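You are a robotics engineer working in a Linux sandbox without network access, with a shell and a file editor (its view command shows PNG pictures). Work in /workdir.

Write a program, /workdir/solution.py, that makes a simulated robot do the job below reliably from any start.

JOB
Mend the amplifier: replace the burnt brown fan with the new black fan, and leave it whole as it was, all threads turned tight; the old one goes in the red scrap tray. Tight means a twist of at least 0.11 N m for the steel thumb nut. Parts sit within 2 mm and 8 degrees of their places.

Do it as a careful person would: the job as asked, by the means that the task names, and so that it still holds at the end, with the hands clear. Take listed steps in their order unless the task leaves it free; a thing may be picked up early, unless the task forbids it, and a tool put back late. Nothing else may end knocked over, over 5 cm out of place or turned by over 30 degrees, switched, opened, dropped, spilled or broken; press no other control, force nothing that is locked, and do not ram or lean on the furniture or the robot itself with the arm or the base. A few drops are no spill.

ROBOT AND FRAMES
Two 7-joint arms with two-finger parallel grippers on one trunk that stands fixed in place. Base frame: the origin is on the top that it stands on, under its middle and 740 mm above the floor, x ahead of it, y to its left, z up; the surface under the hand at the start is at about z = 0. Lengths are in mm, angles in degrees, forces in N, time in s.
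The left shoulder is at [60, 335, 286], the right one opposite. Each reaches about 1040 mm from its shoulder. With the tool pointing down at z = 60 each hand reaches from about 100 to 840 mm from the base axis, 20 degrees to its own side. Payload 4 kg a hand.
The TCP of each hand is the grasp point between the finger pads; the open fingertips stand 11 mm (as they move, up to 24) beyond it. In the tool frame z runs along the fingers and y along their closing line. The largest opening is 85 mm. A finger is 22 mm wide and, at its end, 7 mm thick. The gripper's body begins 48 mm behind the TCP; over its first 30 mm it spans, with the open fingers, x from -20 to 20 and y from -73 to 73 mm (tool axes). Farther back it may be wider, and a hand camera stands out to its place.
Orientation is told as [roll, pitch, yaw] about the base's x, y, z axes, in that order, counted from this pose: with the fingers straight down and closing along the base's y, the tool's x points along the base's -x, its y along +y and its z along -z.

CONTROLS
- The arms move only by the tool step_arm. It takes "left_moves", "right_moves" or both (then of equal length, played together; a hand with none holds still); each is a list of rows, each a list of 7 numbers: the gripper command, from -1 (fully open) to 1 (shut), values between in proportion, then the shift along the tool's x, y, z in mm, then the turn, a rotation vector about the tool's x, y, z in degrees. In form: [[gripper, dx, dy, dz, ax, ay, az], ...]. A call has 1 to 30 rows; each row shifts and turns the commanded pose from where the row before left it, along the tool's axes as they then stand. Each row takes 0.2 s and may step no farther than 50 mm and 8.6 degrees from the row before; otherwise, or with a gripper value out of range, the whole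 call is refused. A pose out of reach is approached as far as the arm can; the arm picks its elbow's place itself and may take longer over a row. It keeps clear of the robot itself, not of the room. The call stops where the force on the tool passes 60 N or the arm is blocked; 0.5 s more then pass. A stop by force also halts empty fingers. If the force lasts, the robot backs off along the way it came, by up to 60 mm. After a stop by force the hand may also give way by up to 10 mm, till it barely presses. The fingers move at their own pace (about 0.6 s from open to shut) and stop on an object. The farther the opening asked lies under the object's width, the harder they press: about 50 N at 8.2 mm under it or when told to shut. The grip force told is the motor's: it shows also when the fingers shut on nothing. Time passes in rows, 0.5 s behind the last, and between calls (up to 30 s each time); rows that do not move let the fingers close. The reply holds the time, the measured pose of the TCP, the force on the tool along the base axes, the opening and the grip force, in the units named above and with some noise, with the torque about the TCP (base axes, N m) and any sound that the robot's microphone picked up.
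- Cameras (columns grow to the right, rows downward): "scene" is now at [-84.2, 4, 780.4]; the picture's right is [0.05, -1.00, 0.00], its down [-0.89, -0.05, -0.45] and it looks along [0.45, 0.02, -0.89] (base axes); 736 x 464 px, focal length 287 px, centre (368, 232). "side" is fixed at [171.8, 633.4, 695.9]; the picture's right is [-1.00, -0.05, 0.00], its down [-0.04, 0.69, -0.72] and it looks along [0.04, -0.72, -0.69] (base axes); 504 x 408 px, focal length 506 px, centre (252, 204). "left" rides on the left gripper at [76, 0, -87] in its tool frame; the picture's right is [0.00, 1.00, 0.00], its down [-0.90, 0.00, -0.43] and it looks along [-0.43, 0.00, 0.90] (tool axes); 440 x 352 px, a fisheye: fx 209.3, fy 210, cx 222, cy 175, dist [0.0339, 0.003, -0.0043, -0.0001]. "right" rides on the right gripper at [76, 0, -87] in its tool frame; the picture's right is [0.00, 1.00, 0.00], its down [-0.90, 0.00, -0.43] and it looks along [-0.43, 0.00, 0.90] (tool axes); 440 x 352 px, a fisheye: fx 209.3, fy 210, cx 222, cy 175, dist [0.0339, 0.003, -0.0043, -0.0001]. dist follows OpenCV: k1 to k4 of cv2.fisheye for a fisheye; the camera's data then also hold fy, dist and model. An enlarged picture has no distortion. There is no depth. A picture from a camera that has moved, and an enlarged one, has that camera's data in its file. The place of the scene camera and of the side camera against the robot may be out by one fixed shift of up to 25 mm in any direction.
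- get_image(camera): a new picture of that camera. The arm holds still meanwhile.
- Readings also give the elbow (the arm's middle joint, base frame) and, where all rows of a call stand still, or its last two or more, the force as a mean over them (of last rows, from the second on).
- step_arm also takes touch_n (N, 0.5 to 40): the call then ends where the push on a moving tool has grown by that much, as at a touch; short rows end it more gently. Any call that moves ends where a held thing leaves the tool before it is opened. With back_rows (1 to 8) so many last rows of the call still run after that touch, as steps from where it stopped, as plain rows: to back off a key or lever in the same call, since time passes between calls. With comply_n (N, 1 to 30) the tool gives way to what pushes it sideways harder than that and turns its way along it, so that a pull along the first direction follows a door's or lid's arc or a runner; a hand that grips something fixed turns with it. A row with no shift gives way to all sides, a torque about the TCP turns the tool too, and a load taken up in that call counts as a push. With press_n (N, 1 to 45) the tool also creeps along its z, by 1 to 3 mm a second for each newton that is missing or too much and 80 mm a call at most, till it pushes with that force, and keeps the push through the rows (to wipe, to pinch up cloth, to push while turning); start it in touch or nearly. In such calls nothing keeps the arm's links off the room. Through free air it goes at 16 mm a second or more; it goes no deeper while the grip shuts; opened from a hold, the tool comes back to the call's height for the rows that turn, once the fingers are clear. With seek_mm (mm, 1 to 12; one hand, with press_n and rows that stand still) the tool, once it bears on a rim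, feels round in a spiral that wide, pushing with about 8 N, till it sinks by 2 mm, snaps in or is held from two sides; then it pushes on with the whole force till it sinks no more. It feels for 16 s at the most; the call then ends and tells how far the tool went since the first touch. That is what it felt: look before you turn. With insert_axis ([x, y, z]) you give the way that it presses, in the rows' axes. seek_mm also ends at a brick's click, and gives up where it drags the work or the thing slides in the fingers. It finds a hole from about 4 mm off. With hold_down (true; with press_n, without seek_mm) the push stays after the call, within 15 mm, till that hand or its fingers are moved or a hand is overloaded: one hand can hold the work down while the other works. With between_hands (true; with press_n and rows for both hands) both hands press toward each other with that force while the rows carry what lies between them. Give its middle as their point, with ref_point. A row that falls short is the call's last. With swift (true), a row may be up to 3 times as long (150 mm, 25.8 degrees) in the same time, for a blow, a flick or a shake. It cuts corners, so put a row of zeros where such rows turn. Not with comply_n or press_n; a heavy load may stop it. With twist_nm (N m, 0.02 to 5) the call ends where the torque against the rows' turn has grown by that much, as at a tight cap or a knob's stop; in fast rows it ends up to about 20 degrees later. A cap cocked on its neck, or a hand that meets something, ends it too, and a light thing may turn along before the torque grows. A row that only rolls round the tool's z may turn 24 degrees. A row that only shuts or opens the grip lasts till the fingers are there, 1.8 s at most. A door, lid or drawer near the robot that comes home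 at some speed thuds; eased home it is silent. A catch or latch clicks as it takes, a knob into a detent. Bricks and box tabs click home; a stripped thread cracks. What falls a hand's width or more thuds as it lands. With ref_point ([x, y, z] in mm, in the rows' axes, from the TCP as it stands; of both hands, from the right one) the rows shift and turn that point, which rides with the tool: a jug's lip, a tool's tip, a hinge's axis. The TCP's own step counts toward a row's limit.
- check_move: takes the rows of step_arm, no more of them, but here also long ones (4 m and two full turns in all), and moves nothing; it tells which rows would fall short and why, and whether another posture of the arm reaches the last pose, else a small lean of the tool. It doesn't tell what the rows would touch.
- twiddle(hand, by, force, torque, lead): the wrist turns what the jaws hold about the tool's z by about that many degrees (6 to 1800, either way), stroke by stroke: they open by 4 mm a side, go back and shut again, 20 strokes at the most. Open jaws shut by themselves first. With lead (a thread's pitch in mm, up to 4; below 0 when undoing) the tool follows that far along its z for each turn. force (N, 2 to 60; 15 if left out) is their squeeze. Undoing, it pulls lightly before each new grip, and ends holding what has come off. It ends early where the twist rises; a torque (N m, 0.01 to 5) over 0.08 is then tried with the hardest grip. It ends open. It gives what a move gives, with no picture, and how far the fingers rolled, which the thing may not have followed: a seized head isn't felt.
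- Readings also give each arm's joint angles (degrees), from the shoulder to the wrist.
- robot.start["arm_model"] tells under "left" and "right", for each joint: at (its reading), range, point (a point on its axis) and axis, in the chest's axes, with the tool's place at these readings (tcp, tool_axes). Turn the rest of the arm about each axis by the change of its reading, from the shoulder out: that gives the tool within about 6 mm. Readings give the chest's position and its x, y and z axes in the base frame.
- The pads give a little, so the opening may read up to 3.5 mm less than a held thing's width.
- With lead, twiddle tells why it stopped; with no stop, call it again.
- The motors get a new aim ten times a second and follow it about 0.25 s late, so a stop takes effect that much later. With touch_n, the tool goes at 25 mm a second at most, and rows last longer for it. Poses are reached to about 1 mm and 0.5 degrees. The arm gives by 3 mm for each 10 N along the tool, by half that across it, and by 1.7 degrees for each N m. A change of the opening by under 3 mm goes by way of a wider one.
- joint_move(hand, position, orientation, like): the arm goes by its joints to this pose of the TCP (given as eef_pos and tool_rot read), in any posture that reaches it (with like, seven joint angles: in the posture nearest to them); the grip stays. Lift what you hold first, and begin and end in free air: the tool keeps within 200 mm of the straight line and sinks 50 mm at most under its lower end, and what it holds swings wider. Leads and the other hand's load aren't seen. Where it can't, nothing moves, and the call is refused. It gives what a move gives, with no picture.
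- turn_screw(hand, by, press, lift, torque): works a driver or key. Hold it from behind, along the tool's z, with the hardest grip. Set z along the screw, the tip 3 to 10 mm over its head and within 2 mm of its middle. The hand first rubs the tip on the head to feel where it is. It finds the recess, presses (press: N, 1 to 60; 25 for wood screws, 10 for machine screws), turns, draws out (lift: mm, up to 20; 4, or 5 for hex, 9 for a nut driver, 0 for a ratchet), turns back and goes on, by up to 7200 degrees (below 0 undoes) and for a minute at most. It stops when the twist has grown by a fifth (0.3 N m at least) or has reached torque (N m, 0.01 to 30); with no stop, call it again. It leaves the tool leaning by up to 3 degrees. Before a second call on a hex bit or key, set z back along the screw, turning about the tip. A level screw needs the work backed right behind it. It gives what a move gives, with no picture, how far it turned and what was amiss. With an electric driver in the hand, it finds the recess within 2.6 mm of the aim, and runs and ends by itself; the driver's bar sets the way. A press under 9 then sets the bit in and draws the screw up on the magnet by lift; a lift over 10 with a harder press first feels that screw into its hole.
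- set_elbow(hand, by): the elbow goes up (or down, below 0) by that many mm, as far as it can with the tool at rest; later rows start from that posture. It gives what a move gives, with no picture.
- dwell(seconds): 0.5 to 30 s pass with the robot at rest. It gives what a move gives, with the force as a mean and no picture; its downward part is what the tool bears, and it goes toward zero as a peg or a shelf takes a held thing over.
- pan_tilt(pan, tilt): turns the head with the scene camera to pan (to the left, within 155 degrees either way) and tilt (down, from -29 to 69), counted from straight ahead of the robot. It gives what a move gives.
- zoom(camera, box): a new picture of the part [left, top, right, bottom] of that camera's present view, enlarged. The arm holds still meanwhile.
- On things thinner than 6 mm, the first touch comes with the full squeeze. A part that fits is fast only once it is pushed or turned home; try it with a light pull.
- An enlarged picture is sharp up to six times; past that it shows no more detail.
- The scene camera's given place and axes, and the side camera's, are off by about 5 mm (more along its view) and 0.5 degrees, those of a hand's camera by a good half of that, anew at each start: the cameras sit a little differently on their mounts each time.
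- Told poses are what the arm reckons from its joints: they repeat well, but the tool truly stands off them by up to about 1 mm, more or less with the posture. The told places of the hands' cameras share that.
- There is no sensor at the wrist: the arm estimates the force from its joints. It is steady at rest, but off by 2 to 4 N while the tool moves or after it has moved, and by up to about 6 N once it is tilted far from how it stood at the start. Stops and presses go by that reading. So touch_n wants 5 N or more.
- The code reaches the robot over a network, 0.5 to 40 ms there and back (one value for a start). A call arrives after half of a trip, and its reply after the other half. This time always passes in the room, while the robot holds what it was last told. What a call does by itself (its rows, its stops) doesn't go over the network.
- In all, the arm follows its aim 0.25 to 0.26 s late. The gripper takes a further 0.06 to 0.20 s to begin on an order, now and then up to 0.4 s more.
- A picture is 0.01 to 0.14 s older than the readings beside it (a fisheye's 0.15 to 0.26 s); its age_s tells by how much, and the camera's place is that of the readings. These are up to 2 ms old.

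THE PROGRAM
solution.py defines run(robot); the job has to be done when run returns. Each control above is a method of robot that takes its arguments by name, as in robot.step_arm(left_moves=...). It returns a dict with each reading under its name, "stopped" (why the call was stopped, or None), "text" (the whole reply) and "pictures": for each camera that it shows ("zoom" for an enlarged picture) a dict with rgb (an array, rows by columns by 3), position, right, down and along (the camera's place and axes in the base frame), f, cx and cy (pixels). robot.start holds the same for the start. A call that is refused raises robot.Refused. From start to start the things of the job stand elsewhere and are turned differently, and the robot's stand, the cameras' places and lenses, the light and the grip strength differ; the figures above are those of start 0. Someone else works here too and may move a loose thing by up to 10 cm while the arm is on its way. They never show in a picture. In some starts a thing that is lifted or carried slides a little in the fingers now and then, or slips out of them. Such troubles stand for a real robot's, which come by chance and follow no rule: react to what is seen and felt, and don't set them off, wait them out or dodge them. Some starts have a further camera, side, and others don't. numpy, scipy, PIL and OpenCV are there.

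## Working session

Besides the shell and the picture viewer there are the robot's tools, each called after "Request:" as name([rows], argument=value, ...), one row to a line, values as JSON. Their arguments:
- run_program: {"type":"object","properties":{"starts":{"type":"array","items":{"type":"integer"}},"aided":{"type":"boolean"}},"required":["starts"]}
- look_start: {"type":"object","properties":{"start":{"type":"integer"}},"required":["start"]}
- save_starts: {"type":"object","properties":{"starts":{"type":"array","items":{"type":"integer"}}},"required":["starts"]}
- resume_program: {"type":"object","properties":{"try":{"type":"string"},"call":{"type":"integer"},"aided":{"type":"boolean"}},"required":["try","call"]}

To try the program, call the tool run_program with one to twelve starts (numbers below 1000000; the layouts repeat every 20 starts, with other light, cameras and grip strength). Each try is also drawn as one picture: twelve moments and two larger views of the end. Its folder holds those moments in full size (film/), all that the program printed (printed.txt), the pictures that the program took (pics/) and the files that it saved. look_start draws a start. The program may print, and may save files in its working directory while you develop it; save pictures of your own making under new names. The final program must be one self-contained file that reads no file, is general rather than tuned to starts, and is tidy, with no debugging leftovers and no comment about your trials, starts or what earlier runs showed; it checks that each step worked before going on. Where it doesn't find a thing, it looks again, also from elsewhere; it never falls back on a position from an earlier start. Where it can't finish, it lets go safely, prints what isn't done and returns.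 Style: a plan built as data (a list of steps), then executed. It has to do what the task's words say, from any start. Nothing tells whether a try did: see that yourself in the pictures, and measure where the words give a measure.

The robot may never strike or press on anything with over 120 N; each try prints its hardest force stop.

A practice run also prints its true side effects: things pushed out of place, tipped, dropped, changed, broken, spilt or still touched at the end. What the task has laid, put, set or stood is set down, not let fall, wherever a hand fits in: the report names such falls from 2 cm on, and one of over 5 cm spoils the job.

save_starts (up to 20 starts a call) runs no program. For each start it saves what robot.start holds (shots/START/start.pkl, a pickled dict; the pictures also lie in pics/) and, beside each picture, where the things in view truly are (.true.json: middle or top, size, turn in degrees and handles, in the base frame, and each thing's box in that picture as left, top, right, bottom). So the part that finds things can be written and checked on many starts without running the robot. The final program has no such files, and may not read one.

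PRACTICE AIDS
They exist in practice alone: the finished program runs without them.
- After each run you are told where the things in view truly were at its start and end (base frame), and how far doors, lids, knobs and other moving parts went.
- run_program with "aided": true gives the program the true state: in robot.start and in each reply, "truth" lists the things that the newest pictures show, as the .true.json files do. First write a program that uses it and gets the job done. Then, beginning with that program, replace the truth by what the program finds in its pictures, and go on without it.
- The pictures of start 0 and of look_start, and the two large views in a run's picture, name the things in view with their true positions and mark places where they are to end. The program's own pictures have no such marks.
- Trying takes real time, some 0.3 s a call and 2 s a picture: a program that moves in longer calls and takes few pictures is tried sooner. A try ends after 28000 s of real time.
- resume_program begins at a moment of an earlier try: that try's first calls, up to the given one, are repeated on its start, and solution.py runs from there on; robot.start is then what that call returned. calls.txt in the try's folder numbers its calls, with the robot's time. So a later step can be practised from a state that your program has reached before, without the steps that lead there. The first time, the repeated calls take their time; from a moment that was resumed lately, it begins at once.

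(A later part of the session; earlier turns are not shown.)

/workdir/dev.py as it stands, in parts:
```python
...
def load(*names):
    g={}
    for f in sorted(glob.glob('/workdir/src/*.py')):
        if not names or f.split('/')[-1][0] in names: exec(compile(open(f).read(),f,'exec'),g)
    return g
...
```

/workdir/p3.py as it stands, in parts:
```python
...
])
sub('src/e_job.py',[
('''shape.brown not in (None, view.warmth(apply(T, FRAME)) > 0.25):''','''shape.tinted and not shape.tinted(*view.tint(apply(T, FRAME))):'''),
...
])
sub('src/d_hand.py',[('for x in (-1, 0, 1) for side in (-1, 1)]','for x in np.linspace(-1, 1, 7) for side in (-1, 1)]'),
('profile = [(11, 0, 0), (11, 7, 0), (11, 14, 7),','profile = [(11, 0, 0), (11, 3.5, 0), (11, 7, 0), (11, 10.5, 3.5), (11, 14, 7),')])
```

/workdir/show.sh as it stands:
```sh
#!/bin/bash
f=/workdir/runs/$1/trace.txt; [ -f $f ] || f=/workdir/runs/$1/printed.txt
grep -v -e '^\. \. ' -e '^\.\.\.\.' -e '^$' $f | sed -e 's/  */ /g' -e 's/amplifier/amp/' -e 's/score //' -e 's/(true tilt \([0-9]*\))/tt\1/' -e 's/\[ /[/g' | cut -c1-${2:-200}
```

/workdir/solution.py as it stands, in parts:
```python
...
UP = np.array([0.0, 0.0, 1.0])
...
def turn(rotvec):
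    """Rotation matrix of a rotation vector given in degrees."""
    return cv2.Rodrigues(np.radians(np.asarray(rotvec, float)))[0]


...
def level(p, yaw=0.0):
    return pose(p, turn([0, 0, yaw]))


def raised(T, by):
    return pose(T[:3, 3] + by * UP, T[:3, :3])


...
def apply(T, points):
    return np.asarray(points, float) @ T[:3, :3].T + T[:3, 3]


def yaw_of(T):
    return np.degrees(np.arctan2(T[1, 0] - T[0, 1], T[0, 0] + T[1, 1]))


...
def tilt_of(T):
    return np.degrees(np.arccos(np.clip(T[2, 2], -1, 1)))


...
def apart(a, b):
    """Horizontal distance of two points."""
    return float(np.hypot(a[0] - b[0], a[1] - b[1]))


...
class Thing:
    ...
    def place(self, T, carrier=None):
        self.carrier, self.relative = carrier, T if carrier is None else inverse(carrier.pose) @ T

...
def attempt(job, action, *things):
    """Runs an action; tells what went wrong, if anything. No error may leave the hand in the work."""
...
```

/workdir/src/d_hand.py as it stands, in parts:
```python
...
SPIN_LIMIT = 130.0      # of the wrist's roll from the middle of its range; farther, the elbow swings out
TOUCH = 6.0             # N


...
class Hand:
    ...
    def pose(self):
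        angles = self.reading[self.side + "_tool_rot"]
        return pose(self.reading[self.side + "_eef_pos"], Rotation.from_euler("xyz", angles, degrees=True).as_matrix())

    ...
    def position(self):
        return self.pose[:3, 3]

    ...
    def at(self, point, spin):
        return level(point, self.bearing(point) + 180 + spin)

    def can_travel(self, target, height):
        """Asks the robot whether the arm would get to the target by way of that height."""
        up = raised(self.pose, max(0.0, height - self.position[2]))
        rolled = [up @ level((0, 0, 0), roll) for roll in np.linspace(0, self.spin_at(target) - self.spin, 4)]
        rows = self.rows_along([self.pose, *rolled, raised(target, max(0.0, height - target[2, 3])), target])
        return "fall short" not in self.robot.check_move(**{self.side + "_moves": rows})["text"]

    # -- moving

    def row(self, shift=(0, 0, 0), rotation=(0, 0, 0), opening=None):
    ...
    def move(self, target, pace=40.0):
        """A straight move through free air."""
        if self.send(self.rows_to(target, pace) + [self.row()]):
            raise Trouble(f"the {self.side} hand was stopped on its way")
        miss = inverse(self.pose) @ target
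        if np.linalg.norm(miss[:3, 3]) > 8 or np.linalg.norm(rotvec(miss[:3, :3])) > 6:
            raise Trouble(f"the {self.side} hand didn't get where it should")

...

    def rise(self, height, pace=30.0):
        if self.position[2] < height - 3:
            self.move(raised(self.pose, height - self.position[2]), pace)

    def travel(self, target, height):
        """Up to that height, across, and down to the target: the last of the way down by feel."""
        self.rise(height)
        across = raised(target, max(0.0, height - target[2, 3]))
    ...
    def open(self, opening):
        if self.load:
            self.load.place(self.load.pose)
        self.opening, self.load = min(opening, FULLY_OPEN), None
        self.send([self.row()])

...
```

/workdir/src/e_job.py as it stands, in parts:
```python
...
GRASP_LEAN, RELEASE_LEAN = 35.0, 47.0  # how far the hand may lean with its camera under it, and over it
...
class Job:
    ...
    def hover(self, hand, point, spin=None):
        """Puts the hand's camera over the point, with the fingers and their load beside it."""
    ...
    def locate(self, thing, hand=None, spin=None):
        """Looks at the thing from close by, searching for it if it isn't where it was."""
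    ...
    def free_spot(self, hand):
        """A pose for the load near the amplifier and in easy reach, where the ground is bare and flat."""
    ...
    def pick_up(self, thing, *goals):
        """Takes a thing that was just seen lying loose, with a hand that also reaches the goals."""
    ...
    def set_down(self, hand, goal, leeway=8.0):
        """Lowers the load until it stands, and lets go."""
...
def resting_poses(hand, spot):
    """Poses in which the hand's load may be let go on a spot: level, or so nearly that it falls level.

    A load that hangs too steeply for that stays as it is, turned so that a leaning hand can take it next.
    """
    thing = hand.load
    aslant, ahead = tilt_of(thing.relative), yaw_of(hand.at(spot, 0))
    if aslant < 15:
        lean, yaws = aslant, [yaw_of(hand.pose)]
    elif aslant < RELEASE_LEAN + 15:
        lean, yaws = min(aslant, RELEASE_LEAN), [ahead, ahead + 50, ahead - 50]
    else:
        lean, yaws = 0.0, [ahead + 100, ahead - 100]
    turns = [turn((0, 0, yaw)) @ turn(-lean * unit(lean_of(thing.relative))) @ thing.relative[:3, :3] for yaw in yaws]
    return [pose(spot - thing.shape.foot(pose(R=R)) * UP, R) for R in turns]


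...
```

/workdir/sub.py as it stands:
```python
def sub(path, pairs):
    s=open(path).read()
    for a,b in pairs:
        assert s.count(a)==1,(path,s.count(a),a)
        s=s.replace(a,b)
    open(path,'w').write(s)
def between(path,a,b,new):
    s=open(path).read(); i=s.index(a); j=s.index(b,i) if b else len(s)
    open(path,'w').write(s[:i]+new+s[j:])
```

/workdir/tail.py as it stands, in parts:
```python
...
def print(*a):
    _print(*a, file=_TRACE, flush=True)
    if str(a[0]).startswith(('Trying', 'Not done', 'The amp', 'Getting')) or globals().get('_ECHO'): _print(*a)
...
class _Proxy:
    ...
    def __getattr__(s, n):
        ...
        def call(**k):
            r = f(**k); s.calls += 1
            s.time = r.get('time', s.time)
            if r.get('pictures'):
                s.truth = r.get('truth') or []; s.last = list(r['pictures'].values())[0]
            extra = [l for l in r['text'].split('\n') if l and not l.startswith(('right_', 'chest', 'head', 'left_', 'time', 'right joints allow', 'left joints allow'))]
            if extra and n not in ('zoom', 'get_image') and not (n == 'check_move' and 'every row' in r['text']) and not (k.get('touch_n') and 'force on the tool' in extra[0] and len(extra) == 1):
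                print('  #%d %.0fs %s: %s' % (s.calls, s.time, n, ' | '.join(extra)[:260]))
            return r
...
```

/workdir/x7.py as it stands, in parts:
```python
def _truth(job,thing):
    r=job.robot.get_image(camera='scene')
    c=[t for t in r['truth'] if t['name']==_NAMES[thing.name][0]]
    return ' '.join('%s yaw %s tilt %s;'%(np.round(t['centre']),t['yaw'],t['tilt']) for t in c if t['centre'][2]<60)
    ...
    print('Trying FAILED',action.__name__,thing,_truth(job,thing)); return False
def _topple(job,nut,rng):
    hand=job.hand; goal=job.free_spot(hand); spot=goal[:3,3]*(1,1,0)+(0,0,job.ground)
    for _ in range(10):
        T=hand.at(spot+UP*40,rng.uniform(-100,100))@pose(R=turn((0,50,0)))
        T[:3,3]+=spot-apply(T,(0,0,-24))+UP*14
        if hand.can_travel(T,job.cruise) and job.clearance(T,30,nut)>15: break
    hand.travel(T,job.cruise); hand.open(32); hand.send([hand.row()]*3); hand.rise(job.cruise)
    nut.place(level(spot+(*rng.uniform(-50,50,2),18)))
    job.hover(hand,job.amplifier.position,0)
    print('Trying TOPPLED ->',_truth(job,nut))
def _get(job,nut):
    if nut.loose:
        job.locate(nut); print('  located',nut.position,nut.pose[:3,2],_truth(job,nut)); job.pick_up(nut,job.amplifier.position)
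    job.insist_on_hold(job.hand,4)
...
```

```bash
cd /workdir; ./show.sh 040_start15 330 | tail -42; ./show.sh 040_start3 330 | tail -5;  ./show.sh 040_start8 330 | tail -5; tail -4 runs/040_start3/calls.txt | cut -c1-300
```

```text
 #137 215s step_arm: hardest press of base, trunk or arm so far: 53 N | stops so far: 1
 #138 215s first nut 0.85 at [284.39 133.79 23.64] yaw -0.0 tilt 0.0 ERR [0.39 -0.21 -1.36] yaw -26.0 tt0
 located [284.39 133.79 23.64] [0. -0. 1.] [284. 134. 16.] yaw 116.0 tilt 0;
 #141 217s step_arm: hardest press of base, trunk or arm so far: 53 N | stops so far: 1
 #142 218s step_arm: hardest press of base, trunk or arm so far: 53 N | stops so far: 1
 #143 220s step_arm: hardest press of base, trunk or arm so far: 53 N | stops so far: 1
 #144 223s step_arm: hardest press of base, trunk or arm so far: 53 N | stops so far: 1 | stopped in row 11 (right hand): the force on the tool changed by as much as was asked; the commanded pose now lies on the row's line, as far along as the tool got
 #145 224s step_arm: hardest press of base, trunk or arm so far: 53 N | stops so far: 1 | stopped in row 3 (right hand): the force on the tool changed by as much as was asked; the commanded pose now lies on the row's line, as far along as the tool got
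 #146 225s step_arm: hardest press of base, trunk or arm so far: 53 N | stops so far: 1
 #147 226s step_arm: hardest press of base, trunk or arm so far: 53 N | stops so far: 1
 #148 227s step_arm: hardest press of base, trunk or arm so far: 53 N | stops so far: 1
 #149 230s step_arm: right hand out of reach, approached as far as the arm can: row 9 (row 9: joint 7 at its end (1 is at the shoulder); short by 2.0 mm and 3.0 degrees) | hardest press of base, trunk or arm so far: 53 N | stops so far: 1
Trying _get first nut : the right hand didn't get where it should | truth [284. 134. 16.] yaw 116.0 tilt 0;
 #151 231s step_arm: hardest press of base, trunk or arm so far: 53 N | stops so far: 1
 #152 232s set_elbow: right hand out of reach, approached as far as the arm can: row 1 | hardest press of base, trunk or arm so far: 53 N | stops so far: 1
 #153 235s step_arm: hardest press of base, trunk or arm so far: 53 N | stops so far: 1
 #155 236s step_arm: hardest press of base, trunk or arm so far: 53 N | stops so far: 1
 #156 236s first nut 1.00 at [284.41 134.04 25.43] yaw 0.0 tilt 0.0 ERR [0.41 0.04 0.43] yaw -26.0 tt0
 located [284.41 134.04 25.43] [0. -0. 1.] [284. 134. 16.] yaw 116.0 tilt 0;
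 #159 238s step_arm: hardest press of base, trunk or arm so far: 53 N | stops so far: 1
 #160 239s step_arm: hardest press of base, trunk or arm so far: 53 N | stops so far: 1
 #161 241s step_arm: hardest press of base, trunk or arm so far: 53 N | stops so far: 1
 #162 244s step_arm: hardest press of base, trunk or arm so far: 53 N | stops so far: 1 | stopped in row 12 (right hand): the force on the tool changed by as much as was asked; the commanded pose now lies on the row's line, as far along as the tool got
 #163 245s step_arm: hardest press of base, trunk or arm so far: 53 N | stops so far: 1 | stopped in row 3 (right hand): the force on the tool changed by as much as was asked; the commanded pose now lies on the row's line, as far along as the tool got
 #164 246s step_arm: hardest press of base, trunk or arm so far: 53 N | stops so far: 1
 #165 247s step_arm: hardest press of base, trunk or arm so far: 53 N | stops so far: 1
 #166 248s step_arm: hardest press of base, trunk or arm so far: 53 N | stops so far: 1
 #167 251s step_arm: hardest press of base, trunk or arm so far: 53 N | stops so far: 1
 #168 252s step_arm: hardest press of base, trunk or arm so far: 53 N | stops so far: 1
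 #169 254s step_arm: hardest press of base, trunk or arm so far: 53 N | stops so far: 1
 #170 255s step_arm: hardest press of base, trunk or arm so far: 53 N | stops so far: 1
 #171 255s first nut HELD 0.84 at [284. 134.24 122.38] yaw -75.4 tilt 0.3 inhand [-0.22 -0. -7.22] [-0.06 0.37] ERR [0.04 0.25 0.38] yaw -11.4 tt0
Trying RECOVERED
 #175 255s check_move: right hand would fall short: row 6 (row 6: the arm would meet the other arm; short by 92.0 mm and 1.0 degrees; no clear posture reaches the last pose from here; it does with the tool turned by [9.0, -4.0, 11.0] degrees about the base axes)
 #180 255s check_move: right hand would fall short: row 4, 5, 6 (row 4: joint 6, 7 at its end (1 is at the shoulder); short by 1.0 mm and 44.0 degrees; another posture of the arm reaches the last pose)
 #182 255s check_move: right hand would fall short: row 4, 5, 6 (row 4: joint 6, 7 at its end (1 is at the shoulder); short by 0.0 mm and 22.0 degrees; another posture of the arm reaches the last pose)
 #184 257s step_arm: hardest press of base, trunk or arm so far: 53 N | stops so far: 1
 #185 259s step_arm: hardest press of base, trunk or arm so far: 53 N | stops so far: 1
 #186 260s step_arm: hardest press of base, trunk or arm so far: 53 N | stops so far: 1
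 #187 262s step_arm: hardest press of base, trunk or arm so far: 53 N | stops so far: 1 | stopped in row 3 (right hand): the force on the tool changed by as much as was asked; the commanded pose now lies on the row's line, as far along as the tool got
 #188 263s step_arm: hardest press of base, trunk or arm so far: 53 N | stops so far: 1 | stopped in row 3 (right hand): the force on the tool changed by as much as was asked; the commanded pose now lies on the row's line, as far along as the tool got
cpu 20
 #28 48s amp 0.98 at [329.09 20.18 45.68] yaw 0.1 tilt 0.5 ERR [0.1 0.2 0.68] yaw 0.1 tt0
 #31 51s amp 0.98 at [329.19 19.9 45.29] yaw 0.0 tilt 0.4 ERR [0.19 -0.09 0.29] yaw 0.0 tt0
 #71 148s amp 1.00 at [329.27 19.09 44.76] yaw -0.7 tilt 0.2 ERR [0.26 0.09 -0.24] yaw 0.3 tt0
 #78 149s check_move: right hand would fall short: row 5, 6 (row 5: the arm would meet the other arm; short by 16.0 mm and 5.0 degrees; no clear posture reaches the last pose from here; it does with the tool turned by [8.0, -6.0, 11.0] degrees about the base axes)
cpu 18
 #28 46s amp 0.95 at [328.52 70.72 44.78] yaw 0.4 tilt 1.5 ERR [-0.5 0.77 -0.22] yaw 0.4 tt0
 #31 49s amp 0.92 at [327.76 70.57 44.31] yaw 0.3 tilt 0.6 ERR [-1.24 0.59 -0.69] yaw 0.3 tt0
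 #71 146s amp 1.00 at [329.32 69.61 44.76] yaw 0.2 tilt 0.6 ERR [-0.68 0.63 -0.24] yaw 0.2 tt0
 #78 153s step_arm: right hand out of reach, approached as far as the arm can: row 1 (row 1: joint 4 at its end (1 is at the shoulder); short by 11.0 mm and 1.0 degrees) | the right upper arm leant on something, up to 58 N | hardest press of base, trunk or arm so far: 56 N | stop
cpu 18
87 155.4 s step_arm
88 157.0 s step_arm
89 157.9 s step_arm
90 158.9 s step_arm
```

View /workdir/runs/040_start15/film.png

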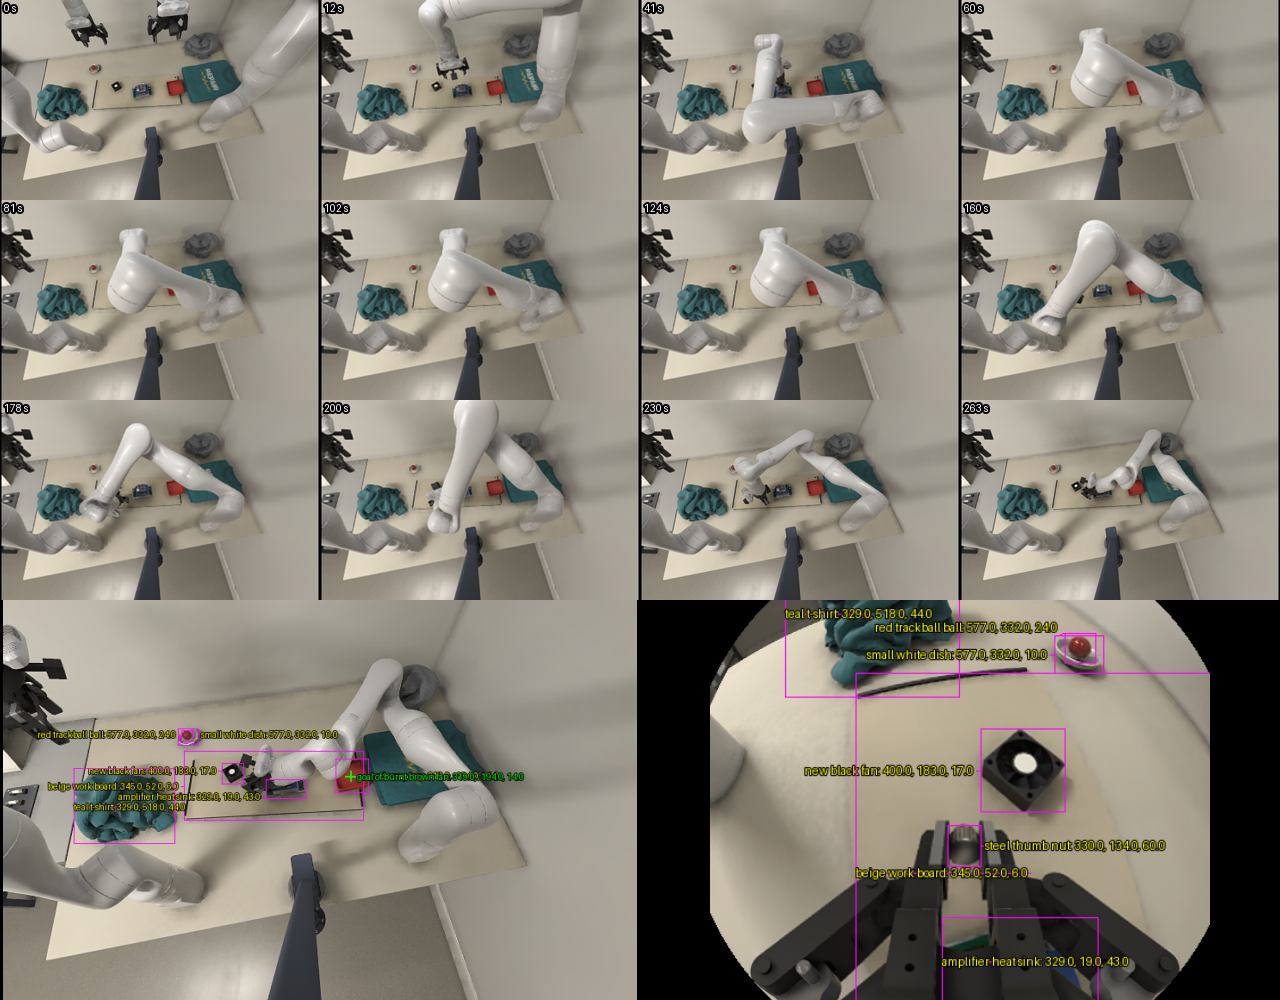

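```bash
cd /workdir; ./show.sh 040_start15 420 | sed -e 's/| hardest press of base, trunk or arm so far: 53 N | stops so far: 1//' -e 's/stopped in row \([0-9]*\) (right hand): the force on the tool changed by as much.*/TOUCH row \1/' | grep -v 'step_arm: hardest press of base, trunk or arm so far: 53 N | stops so far: 1$' | sed -n 8,45p;  ./show.sh 040_start8 900 | tail -2
```

```text
 #69 140s amp 1.00 at [329.9 18.99 45.36] yaw -0.9 tilt 0.3 ERR [0.9 -0. 0.36] yaw 0.1 tt0
Trying TOPPLED -> [318. 146. 16.] yaw -106.0 tilt 90;
 #92 164s first nut 0.60 at [328.04 138.56 25.5 ] yaw -0.0 tilt 0.0 ERR [10.04 -7.44 0.5 ] yaw 16.0 tt90
 #98 166s first nut 0.60 at [327.76 139.98 25.5 ] yaw 0.0 tilt 0.0 ERR [9.76 -6.02 0.5 ] yaw 16.0 tt90
 #98 166s first nut 9.00 at [310.11 151.85 16.5 ] yaw -18.2 tilt 90.0 ERR [0.66 3.05 0.5 ] yaw -2.2 tt90
 #101 167s first nut 0.53 at [326.44 141.05 25.5 ] yaw -0.0 tilt 0.0 ERR [8.44 -4.95 0.5 ] yaw 16.0 tt90
 #101 167s first nut 9.00 at [308.25 146.22 16.5 ] yaw -17.6 tilt 90.0 ERR [-1.17 -2.5 0.5 ] yaw -1.6 tt90
 located [308.25 146.22 16.5 ] [-0.95 0.3 -0. ] [318. 146. 16.] yaw -106.0 tilt 90;
 #114 184s first nut HELD 0.98 at [307.4 145.69 110.92] yaw -17.8 tilt 91.1 inhand [-7.94 -0.08 -17.97] [0.11 -56.1 ] ERR [-0.03 -0.06 0.09] yaw 0.2 tt90
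 #117 188s step_arm: the right upper arm leant on something, up to 72 N  | stopped in row 17 (right hand): the arm was blocked (upper arm on something outside); the commanded pose is now the measured one
Trying _get first nut : the right hand was stopped on its way | truth 
 #119 193s set_elbow: right hand out of reach, approached as far as the arm can: row 1 | the right upper arm leant on something, up to 17 N 
 #120 193s first nut HELD 1.00 at [260.9 -64.27 120.01] yaw -75.7 tilt 14.8 inhand [-7.27 -0.16 -18.72] [0.69 -56.4 ] ERR [0.21 -0.16 -0.69] yaw -11.7 tt13
 #121 193s first nut HELD 1.00 at [261.19 -63.95 118.95] yaw -75.7 tilt 15.6 inhand [-6.7 0.12 -19.68] [0.24 -57.3 ] ERR [0.47 0.01 -1.72] yaw -11.7 tt13
 #128 205s step_arm: hardest press of base, trunk or arm so far: 53 N | stops so far: 1 | TOUCH row 8
 #129 207s step_arm: hardest press of base, trunk or arm so far: 53 N | stops so far: 1 | TOUCH row 4
Trying _get first nut : the first nut had shifted in the fingers | truth [284. 134. 16.] yaw 116.0 tilt 0;
 #135 213s set_elbow: right hand out of reach, approached as far as the arm can: row 1 
 #138 215s first nut 0.85 at [284.39 133.79 23.64] yaw -0.0 tilt 0.0 ERR [0.39 -0.21 -1.36] yaw -26.0 tt0
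 located [284.39 133.79 23.64] [0. -0. 1.] [284. 134. 16.] yaw 116.0 tilt 0;
 #144 223s step_arm: hardest press of base, trunk or arm so far: 53 N | stops so far: 1 | TOUCH row 11
 #145 224s step_arm: hardest press of base, trunk or arm so far: 53 N | stops so far: 1 | TOUCH row 3
 #149 230s step_arm: right hand out of reach, approached as far as the arm can: row 9 (row 9: joint 7 at its end (1 is at the shoulder); short by 2.0 mm and 3.0 degrees) 
Trying _get first nut : the right hand didn't get where it should | truth [284. 134. 16.] yaw 116.0 tilt 0;
 #152 232s set_elbow: right hand out of reach, approached as far as the arm can: row 1 
 #156 236s first nut 1.00 at [284.41 134.04 25.43] yaw 0.0 tilt 0.0 ERR [0.41 0.04 0.43] yaw -26.0 tt0
 located [284.41 134.04 25.43] [0. -0. 1.] [284. 134. 16.] yaw 116.0 tilt 0;
 #162 244s step_arm: hardest press of base, trunk or arm so far: 53 N | stops so far: 1 | TOUCH row 12
 #163 245s step_arm: hardest press of base, trunk or arm so far: 53 N | stops so far: 1 | TOUCH row 3
 #171 255s first nut HELD 0.84 at [284. 134.24 122.38] yaw -75.4 tilt 0.3 inhand [-0.22 -0. -7.22] [-0.06 0.37] ERR [0.04 0.25 0.38] yaw -11.4 tt0
Trying RECOVERED
 #175 255s check_move: right hand would fall short: row 6 (row 6: the arm would meet the other arm; short by 92.0 mm and 1.0 degrees; no clear posture reaches the last pose from here; it does with the tool turned by [9.0, -4.0, 11.0] degrees about the base axes)
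 #180 255s check_move: right hand would fall short: row 4, 5, 6 (row 4: joint 6, 7 at its end (1 is at the shoulder); short by 1.0 mm and 44.0 degrees; another posture of the arm reaches the last pose)
 #182 255s check_move: right hand would fall short: row 4, 5, 6 (row 4: joint 6, 7 at its end (1 is at the shoulder); short by 0.0 mm and 22.0 degrees; another posture of the arm reaches the last pose)
 #187 262s step_arm: hardest press of base, trunk or arm so far: 53 N | stops so far: 1 | TOUCH row 3
 #188 263s step_arm: hardest press of base, trunk or arm so far: 53 N | stops so far: 1 | TOUCH row 3
cpu 20
 #78 153s step_arm: right hand out of reach, approached as far as the arm can: row 1 (row 1: joint 4 at its end (1 is at the shoulder); short by 11.0 mm and 1.0 degrees) | the right upper arm leant on something, up to 58 N | hardest press of base, trunk or arm so far: 56 N | stop
cpu 18
```

```bash
cd /workdir; python3 - <<'E'
import pickle,numpy as np
s=pickle.load(open('shots/15/start.pkl','rb')); m=s['arm_model']['right']
for k,v in m.items(): print(k,np.round(v,1).tolist())
print(np.linalg.norm(np.subtract(m['point'][5],m['tcp'])))
E
grep -n "elbow" -r tail.py x*.py | head
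```

```text
at [11.6, 6.8, -25.9, 84.9, 3.0, 89.0, 142.5]
range [[-175.0, 175.0], [-126.0, 126.0], [-175.0, 175.0], [2.0, 145.0], [-175.0, 175.0], [-117.0, 117.0], [-175.0, 175.0]]
point [[60.0, -330.0, -128.3], [61.1, -335.3, 0.0], [86.9, -336.4, 208.9], [107.6, -326.3, 418.1], [269.2, -194.5, 414.7], [353.2, -130.0, 412.8], [353.1, -129.9, 245.3]]
axis [[0.0, 0.0, 1.0], [-0.2, 1.0, 0.0], [-0.1, -0.0, -1.0], [-0.6, 0.8, 0.1], [-0.8, -0.6, 0.0], [-0.6, 0.8, -0.0], [-0.0, 0.0, 1.0]]
x1.py:8:            L.swing_to([x,y,320],-90); R.swing_to([329,20,150],0); print('park',x,y,np.round(L.reading['left_elbow']),L.reading['left_joint angles'])Traceback (most recent call last):
  File "<stdin>", line 3, in <module>
    return _wrapfunc(a, 'round', decimals=decimals, out=out)
    return _wrapit(obj, method, *args, **kwds)
    result = getattr(arr, method)(*args, **kwds)
numpy._core._exceptions._UFuncOutputCastingError: Cannot cast ufunc 'multiply' output from dtype('float64') to dtype('bool') with casting rule 'same_kind'
```

```bash
cd /workdir; python3 - <<'E'
import pickle,numpy as np
s=pickle.load(open('shots/15/start.pkl','rb')); m=s['arm_model']['right']
for k,v in m.items():
    if k not in('at','range','point','axis'): print(k,v)
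E
```

```text
slides [False, False, False, False, False, False, False]
tcp [353.2, -129.9, 103.3]
tool_axes [[-1.0, 0.0003, -0.0004], [0.0003, 1.0, -0.0001], [0.0004, -0.0001, -1.0]]
```

```bash
cd /workdir; cat > /tmp/p.py <<'E'
from sub import *
sub('src/d_hand.py',[('''TOUCH = 6.0             # N
''','''WRIST = 310.0           # from the TCP
TOUCH = 6.0             # N
'''),
('''        """Asks the robot whether the arm would get to the target by way of that height."""
''','''        """Asks the robot whether the arm would get to the target by way of that height.

        A hand that leans toward its shoulder would throw the elbow out, so that doesn't count.
        """
        tips, wrist = (apart(apply(target, up * UP), self.shoulder) for up in (0, WRIST))
        if tilt_of(target) > 15 and wrist < max(tips - 70, 300):
            return False
'''),
('''    def rise(self, height, pace=30.0):
        if self.position[2] < height - 3:
            self.move(raised(self.pose, height - self.position[2]), pace)
''','''    def rise(self, height, pace=30.0):
        """Straight up; at that height a leaning hand points down again."""
        if self.position[2] < height - 3:
            self.move(raised(self.pose, height - self.position[2]), pace)
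        if tilt_of(self.pose) > 15:
            self.move(level(self.position, yaw_of(self.pose)))
''')])
sub('src/e_job.py',[('''min(aslant, RELEASE_LEAN), [ahead, ahead + 50, ahead - 50]''','''min(aslant, RELEASE_LEAN), [ahead + spin for spin in (105, -105, 70, -70)]'''),
('[ahead + 100, ahead - 100]','[ahead + 75, ahead - 75]')])
sub('tail.py',[('''            extra = [l for l''','''            for side in ('left', 'right'):
                if side + '_elbow' in r and s.calls > 12 and n in ('step_arm', 'set_elbow') and k.get(side + '_moves') and (r[side + '_elbow'][2] < 560 or abs(r[side + '_tool_rot'][0]) + abs(r[side + '_tool_rot'][1]) > 15):
                    print('     #%d %s elbow %s joints %s tcp %s rot %s' % (s.calls, side, *[np.round(r[side + q]).astype(int) for q in ('_elbow', '_joint angles', '_eef_pos', '_tool_rot')]))
            extra = [l for l'''),("l.startswith(('right_',","l.startswith(('hardest press', 'stops so far', 'right_',")])
between('x7.py','def _topple','def _get','''def _topple(job,nut,rng,spin):
    global GRASP_LEAN, resting_poses
    hand=job.hand; nut.relative=nut.relative@pose((0,0,-10),turn((0,-55,0)))@level((0,0,10))
    job.set_down(hand,job.free_spot(hand),16)
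    job.hover(hand,job.amplifier.position,0)
    print('Trying TOPPLED ->',_truth(job,nut))
    if spin:
        keep=resting_poses; GRASP_LEAN=0.
        resting_poses=lambda hand,spot:[pose(spot+9*UP,turn((0,0,yaw_of(hand.at(spot,spin))))@nut.relative[:3,:3])]
        t=attempt(job,lambda j:(j.locate(nut),j.pick_up(nut))); resting_poses=keep; GRASP_LEAN=35.
        job.hover(hand,job.amplifier.position,0)
        print('Trying TURNED ->',t,_truth(job,nut))
    nut.place(level((*(nut.position[:2]+rng.uniform(-50,50,2)),25)))
''')
sub('x7.py',[('_topple(job,nut,rng)\n','t=attempt(job,_topple,nut,rng,(0,rng.uniform(-125,125),rng.choice([-125,125]))[k])\n        if t: print("Trying topple:",t); attempt(job,Job.back_off)\n')])
E
PYTHONPATH=. python3 /tmp/p.py; cat src/*.py tail.py x7.py > solution.py; python3 -m py_compile solution.py
```

```text
(no output)
```

Request:
run_program(starts=[3,8,15], aided=true)

```text
start 3: the program ran to its end; ended at 440 s after 445 calls; force stops 0; side effects: amp nut1 is still touched; picture: runs/041_start3/film.png
truly, at the start (base frame, mm): new black fan middle [380.0, 213.0, 17.0], turned 39.0 degrees; grey fan guard middle [329.0, 20.0, 69.0], turned -90.0 degrees; steel thumb nut middle [309.0, 40.0, 82.0], turned -90.0 degrees; steel thumb nut middle [349.0, 0.0, 82.0], turned -90.0 degrees; burnt brown fan middle [329.0, 20.0, 55.0], turned -90.0 degrees; red scrap tray top [319.0, -195.0, 13.0], turned -90.0 degrees; red scrap tray middle [319.0, -194.0, 20.0], turned -90.0 degrees; beige work board middle [381.0, 46.0, 6.0], turned -88.0 degrees; amplifier heat sink middle [329.0, 20.0, 43.0], turned -90.0 degrees; red trackball ball middle [611.0, 331.0, 24.0], turned -3.0 degrees; small white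 dish middle [611.0, 331.0, 10.0], turned -3.0 degrees; folded teal t-shirt middle [330.0, -453.0, 29.0], turned -179.0 degrees; teal t-shirt middle [329.0, 518.0, 44.0], its own corners (two of the hem, then the upper outer ends) [[235.0, 510.0, 3.0], [339.0, 536.0, 2.0], [248.0, 392.0, 12.0], [260.0, 577.0, 1.0]], the middle of its top edge [438.0, 486.0, 4.0], 12% lying open; folded teal t-shirt middle [334.0, -459.0, 9.0], turned 179.0 degrees; grey t-shirt middle [614.0, -449.0, 54.0], its own corners (two of the hem, then the upper outer ends) [[697.0, -487.0, 2.0], [672.0, -470.0, 2.0], [703.0, -400.0, 26.0], [692.0, -407.0, 1.0]], the middle of its top edge [584.0, -439.0, 88.0], 10% lying open
truly, at the end (base frame, mm): new black fan middle [380.0, 213.0, 17.0], turned 39.0 degrees; grey fan guard middle [330.0, 18.0, 69.0], turned -89.0 degrees; steel thumb nut middle [310.0, 37.0, 82.0], turned -89.0 degrees; steel thumb nut middle [393.0, -64.0, 114.0], turned -105.0 degrees; burnt brown fan middle [330.0, 18.0, 55.0], turned -89.0 degrees; red scrap tray top [319.0, -194.0, 13.0], turned -90.0 degrees; amplifier heat sink middle [330.0, 18.0, 43.0], turned -89.0 degrees; beige work board middle [381.0, 46.0, 6.0], turned -88.0 degrees; red scrap tray middle [319.0, -194.0, 20.0], turned -90.0 degrees; teal t-shirt middle [329.0, 518.0, 44.0], its own corners (two of the hem, then the upper outer ends) [[235.0, 510.0, 3.0], [339.0, 536.0, 2.0], [248.0, 392.0, 12.0], [260.0, 577.0, 1.0]], the middle of its top edge [438.0, 486.0, 4.0], 12% lying open; folded teal t-shirt middle [334.0, -459.0, 9.0], turned 179.0 degrees; folded teal t-shirt middle [330.0, -453.0, 29.0], turned -179.0 degrees; red trackball ball middle [611.0, 331.0, 24.0], turned -3.0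 degrees; small white dish middle [611.0, 331.0, 10.0], turned -3.0 degrees
Trying TOPPLED -> [325. 145.  15.] yaw -97.0 tilt 72;
Trying _get first nut : the first nut has to stand in the open first | truth [209.  19.   9.] yaw 65.0 tilt 0;
Trying RECOVERED
Trying TOPPLED -> [209.  14.   9.] yaw 5.0 tilt 0;
Trying TURNED -> None 
Trying _get first nut : the first nut wasn't found | truth 
Trying _get first nut : the first nut wasn't found | truth 
Trying _get first nut : the first nut wasn't found | truth 
Trying _get first nut : the first nut wasn't found | truth 
Trying _get first nut : the first nut wasn't found | truth 
Trying _get first nut : the first nut wasn't found | truth 
Trying FAILED _get first nut

start 8: the program ran to its end; ended at 805 s after 887 calls; force stops 0; side effects: amp nut1 is still touched; picture: runs/041_start8/film.png
truly, at the start (base frame, mm): new black fan middle [234.0, 146.0, 17.0], turned -69.0 degrees; grey fan guard middle [329.0, 70.0, 69.0], turned -90.0 degrees; steel thumb nut middle [309.0, 90.0, 82.0], turned -90.0 degrees; steel thumb nut middle [349.0, 50.0, 82.0], turned -90.0 degrees; burnt brown fan middle [329.0, 70.0, 55.0], turned -90.0 degrees; red scrap tray top [319.0, -145.0, 14.0], turned -90.0 degrees; red trackball ball middle [612.0, 415.0, 24.0], turned -15.0 degrees; small white dish middle [612.0, 415.0, 10.0], turned -15.0 degrees; red scrap tray middle [319.0, -145.0, 21.0], turned -90.0 degrees; teal t-shirt middle [329.0, 568.0, 44.0], its own corners (two of the hem, then the upper outer ends) [[235.0, 560.0, 3.0], [339.0, 586.0, 2.0], [248.0, 442.0, 12.0], [260.0, 627.0, 1.0]], the middle of its top edge [438.0, 536.0, 4.0], 12% lying open; amplifier heat sink middle [329.0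, 70.0, 43.0], turned -90.0 degrees; beige work board middle [323.0, 98.0, 6.0], turned -101.0 degrees; folded teal t-shirt middle [330.0, -403.0, 29.0], turned -179.0 degrees
truly, at the end (base frame, mm): new black fan middle [234.0, 147.0, 17.0], turned -69.0 degrees; grey fan guard middle [329.0, 69.0, 69.0], turned -91.0 degrees; steel thumb nut middle [310.0, 89.0, 82.0], turned -91.0 degrees; steel thumb nut middle [505.0, 60.0, 114.0], turned -154.0 degrees; burnt brown fan middle [329.0, 69.0, 55.0], turned -91.0 degrees; red scrap tray top [319.0, -144.0, 14.0], turned -90.0 degrees; amplifier heat sink middle [329.0, 69.0, 43.0], turned -91.0 degrees; beige work board middle [323.0, 98.0, 6.0], turned -101.0 degrees; folded teal t-shirt middle [330.0, -403.0, 29.0], turned -179.0 degrees; red scrap tray middle [319.0, -144.0, 21.0], turned -90.0 degrees; folded teal t-shirt middle [334.0, -409.0, 9.0], turned 179.0 degrees; grey t-shirt middle [614.0, -399.0, 54.0], its own corners (two of the hem, then the upper outer ends) [[697.0, -437.0, 2.0], [672.0, -420.0, 2.0], [703.0, -350.0, 26.0], [692.0, -357.0, 1.0]], the middle of its top edge [584.0, -389.0, 88.0], 10% lying open; red trackball ball middle [612.0, 415.0, 24.0], turned -15.0 degrees; small white dish middle [612.0, 415.0, 10.0], turned -15.0 degrees
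Trying TOPPLED -> [258. -20.  15.] yaw -136.0 tilt 72;
Trying _get first nut : the fingers closed to 22 mm on what should be the first nut | truth [257. -24.  15.] yaw -142.0 tilt 74;
Trying _get first nut : the first nut has to stand in the open first | truth [371. -43.  15.] yaw -61.0 tilt 72;
Trying _get first nut : the first nut has to stand in the open first | truth [259. -27.  16.] yaw 112.0 tilt 0;
Trying RECOVERED
Trying TOPPLED -> [218. -56.  15.] yaw -166.0 tilt 70;
Trying TURNED -> the first nut wasn't found [218. -56.  15.] yaw -166.0 tilt 70;
Trying _get first nut : the first nut wasn't found | truth [218. -56.  15.] yaw -166.0 tilt 70;
Trying _get first nut : the first nut had shifted in the fingers | truth [305. -45.  16.] yaw 179.0 tilt 90;
Trying _get first nut : the first nut has to stand in the open first | truth [296. -41.  16.] yaw -72.0 tilt 90;
Trying _get first nut : the first nut has to stand in the open first | truth [256. -29.  16.] yaw 103.0 tilt 0;
Trying RECOVERED
Trying TOPPLED -> [221. -67.  16.] yaw -158.0 tilt 0;
Trying TURNED -> None 
Trying _get first nut : the first nut wasn't found | truth 
Trying _get first nut : the first nut wasn't found | truth 
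Trying _get first nut : the first nut wasn't found | truth 
Trying _get first nut : the first nut wasn't found | truth 
Trying _get first nut : the first nut wasn't found | truth 
Trying _get first nut : the first nut wasn't found | truth 
Trying FAILED _get first nut

start 15: the program ran to its end; ended at 790 s after 658 calls; force stops 0; side effects: none; picture: runs/041_start15/film.png
truly, at the start (base frame, mm): new black fan middle [400.0, 183.0, 17.0], turned -155.0 degrees; grey fan guard middle [329.0, 20.0, 69.0], turned -90.0 degrees; steel thumb nut middle [309.0, 40.0, 82.0], turned -90.0 degrees; steel thumb nut middle [349.0, 0.0, 82.0], turned -90.0 degrees; burnt brown fan middle [329.0, 20.0, 55.0], turned -90.0 degrees; red scrap tray top [319.0, -195.0, 14.0], turned -90.0 degrees; red trackball ball middle [577.0, 332.0, 24.0], turned -12.0 degrees; small white dish middle [577.0, 332.0, 10.0], turned -12.0 degrees; beige work board middle [345.0, 52.0, 6.0], turned -97.0 degrees; amplifier heat sink middle [329.0, 20.0, 43.0], turned -90.0 degrees; red scrap tray middle [319.0, -194.0, 21.0], turned -90.0 degrees; teal t-shirt middle [329.0, 518.0, 44.0], its own corners (two of the hem, then the upper outer ends) [[235.0, 510.0, 3.0], [339.0, 536.0, 2.0], [248.0, 392.0, 12.0], [260.0, 577.0, 1.0]], the middle of its top edge [438.0, 486.0, 4.0], 12% lying open
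truly, at the end (base frame, mm): new black fan middle [400.0, 183.0, 17.0], turned -155.0 degrees; grey fan guard middle [331.0, 20.0, 69.0], turned -91.0 degrees; steel thumb nut middle [312.0, 40.0, 82.0], turned -91.0 degrees; steel thumb nut middle [351.0, 0.0, 82.0], turned 5.0 degrees; burnt brown fan middle [331.0, 20.0, 55.0], turned -91.0 degrees; red scrap tray top [319.0, -194.0, 14.0], turned -90.0 degrees; amplifier heat sink middle [331.0, 20.0, 43.0], turned -91.0 degrees; beige work board middle [345.0, 52.0, 6.0], turned -97.0 degrees; red scrap tray middle [319.0, -194.0, 21.0], turned -90.0 degrees; folded teal t-shirt middle [330.0, -453.0, 29.0], turned -179.0 degrees; folded teal t-shirt middle [334.0, -459.0, 9.0], turned 179.0 degrees; grey t-shirt middle [614.0, -449.0, 54.0], its own corners (two of the hem, then the upper outer ends) [[697.0, -487.0, 2.0], [672.0, -470.0, 2.0], [703.0, -400.0, 26.0], [692.0, -407.0, 1.0]], the middle of its top edge [584.0, -439.0, 88.0], 10% lying open; red trackball ball middle [577.0, 332.0, 24.0], turned -12.0 degrees; small white dish middle [577.0, 332.0, 10.0], turned -12.0 degrees
Trying TOPPLED -> [321. 145.  16.] yaw -100.0 tilt 90;
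Trying _get first nut : the right hand didn't get where it should | truth [321. 145.  16.] yaw -100.0 tilt 90;
Trying _get first nut : the first nut has to stand in the open first | truth [257. -75.  16.] yaw 48.0 tilt 0;
Trying RECOVERED
Trying TOPPLED -> [ 368. -105.   16.] yaw 147.0 tilt 90;
Trying TURNED -> the first nut has to stand in the open first [259. -86.  16.] yaw -3.0 tilt 90;
Trying _get first nut : the first nut has to stand in the open first | truth [268. -77.  16.] yaw 101.0 tilt 90;
Trying _get first nut : the first nut has to stand in the open first | truth [256. -80.  16.] yaw -6.0 tilt 0;
Trying RECOVERED
Trying TOPPLED -> [166. -47.   9.] yaw 24.0 tilt 90;
Trying TURNED -> the fingers closed to 0 mm on what should be the first nut [132. -90.   9.] yaw 12.0 tilt 90;
Trying _get first nut : the first nut has to stand in the open first | truth [276. -80.  16.] yaw 101.0 tilt 90;
Trying _get first nut : the first nut has to stand in the open first | truth [255. -80.  16.] yaw -28.0 tilt 0;
Trying RECOVERED
The amp: experiment done
```

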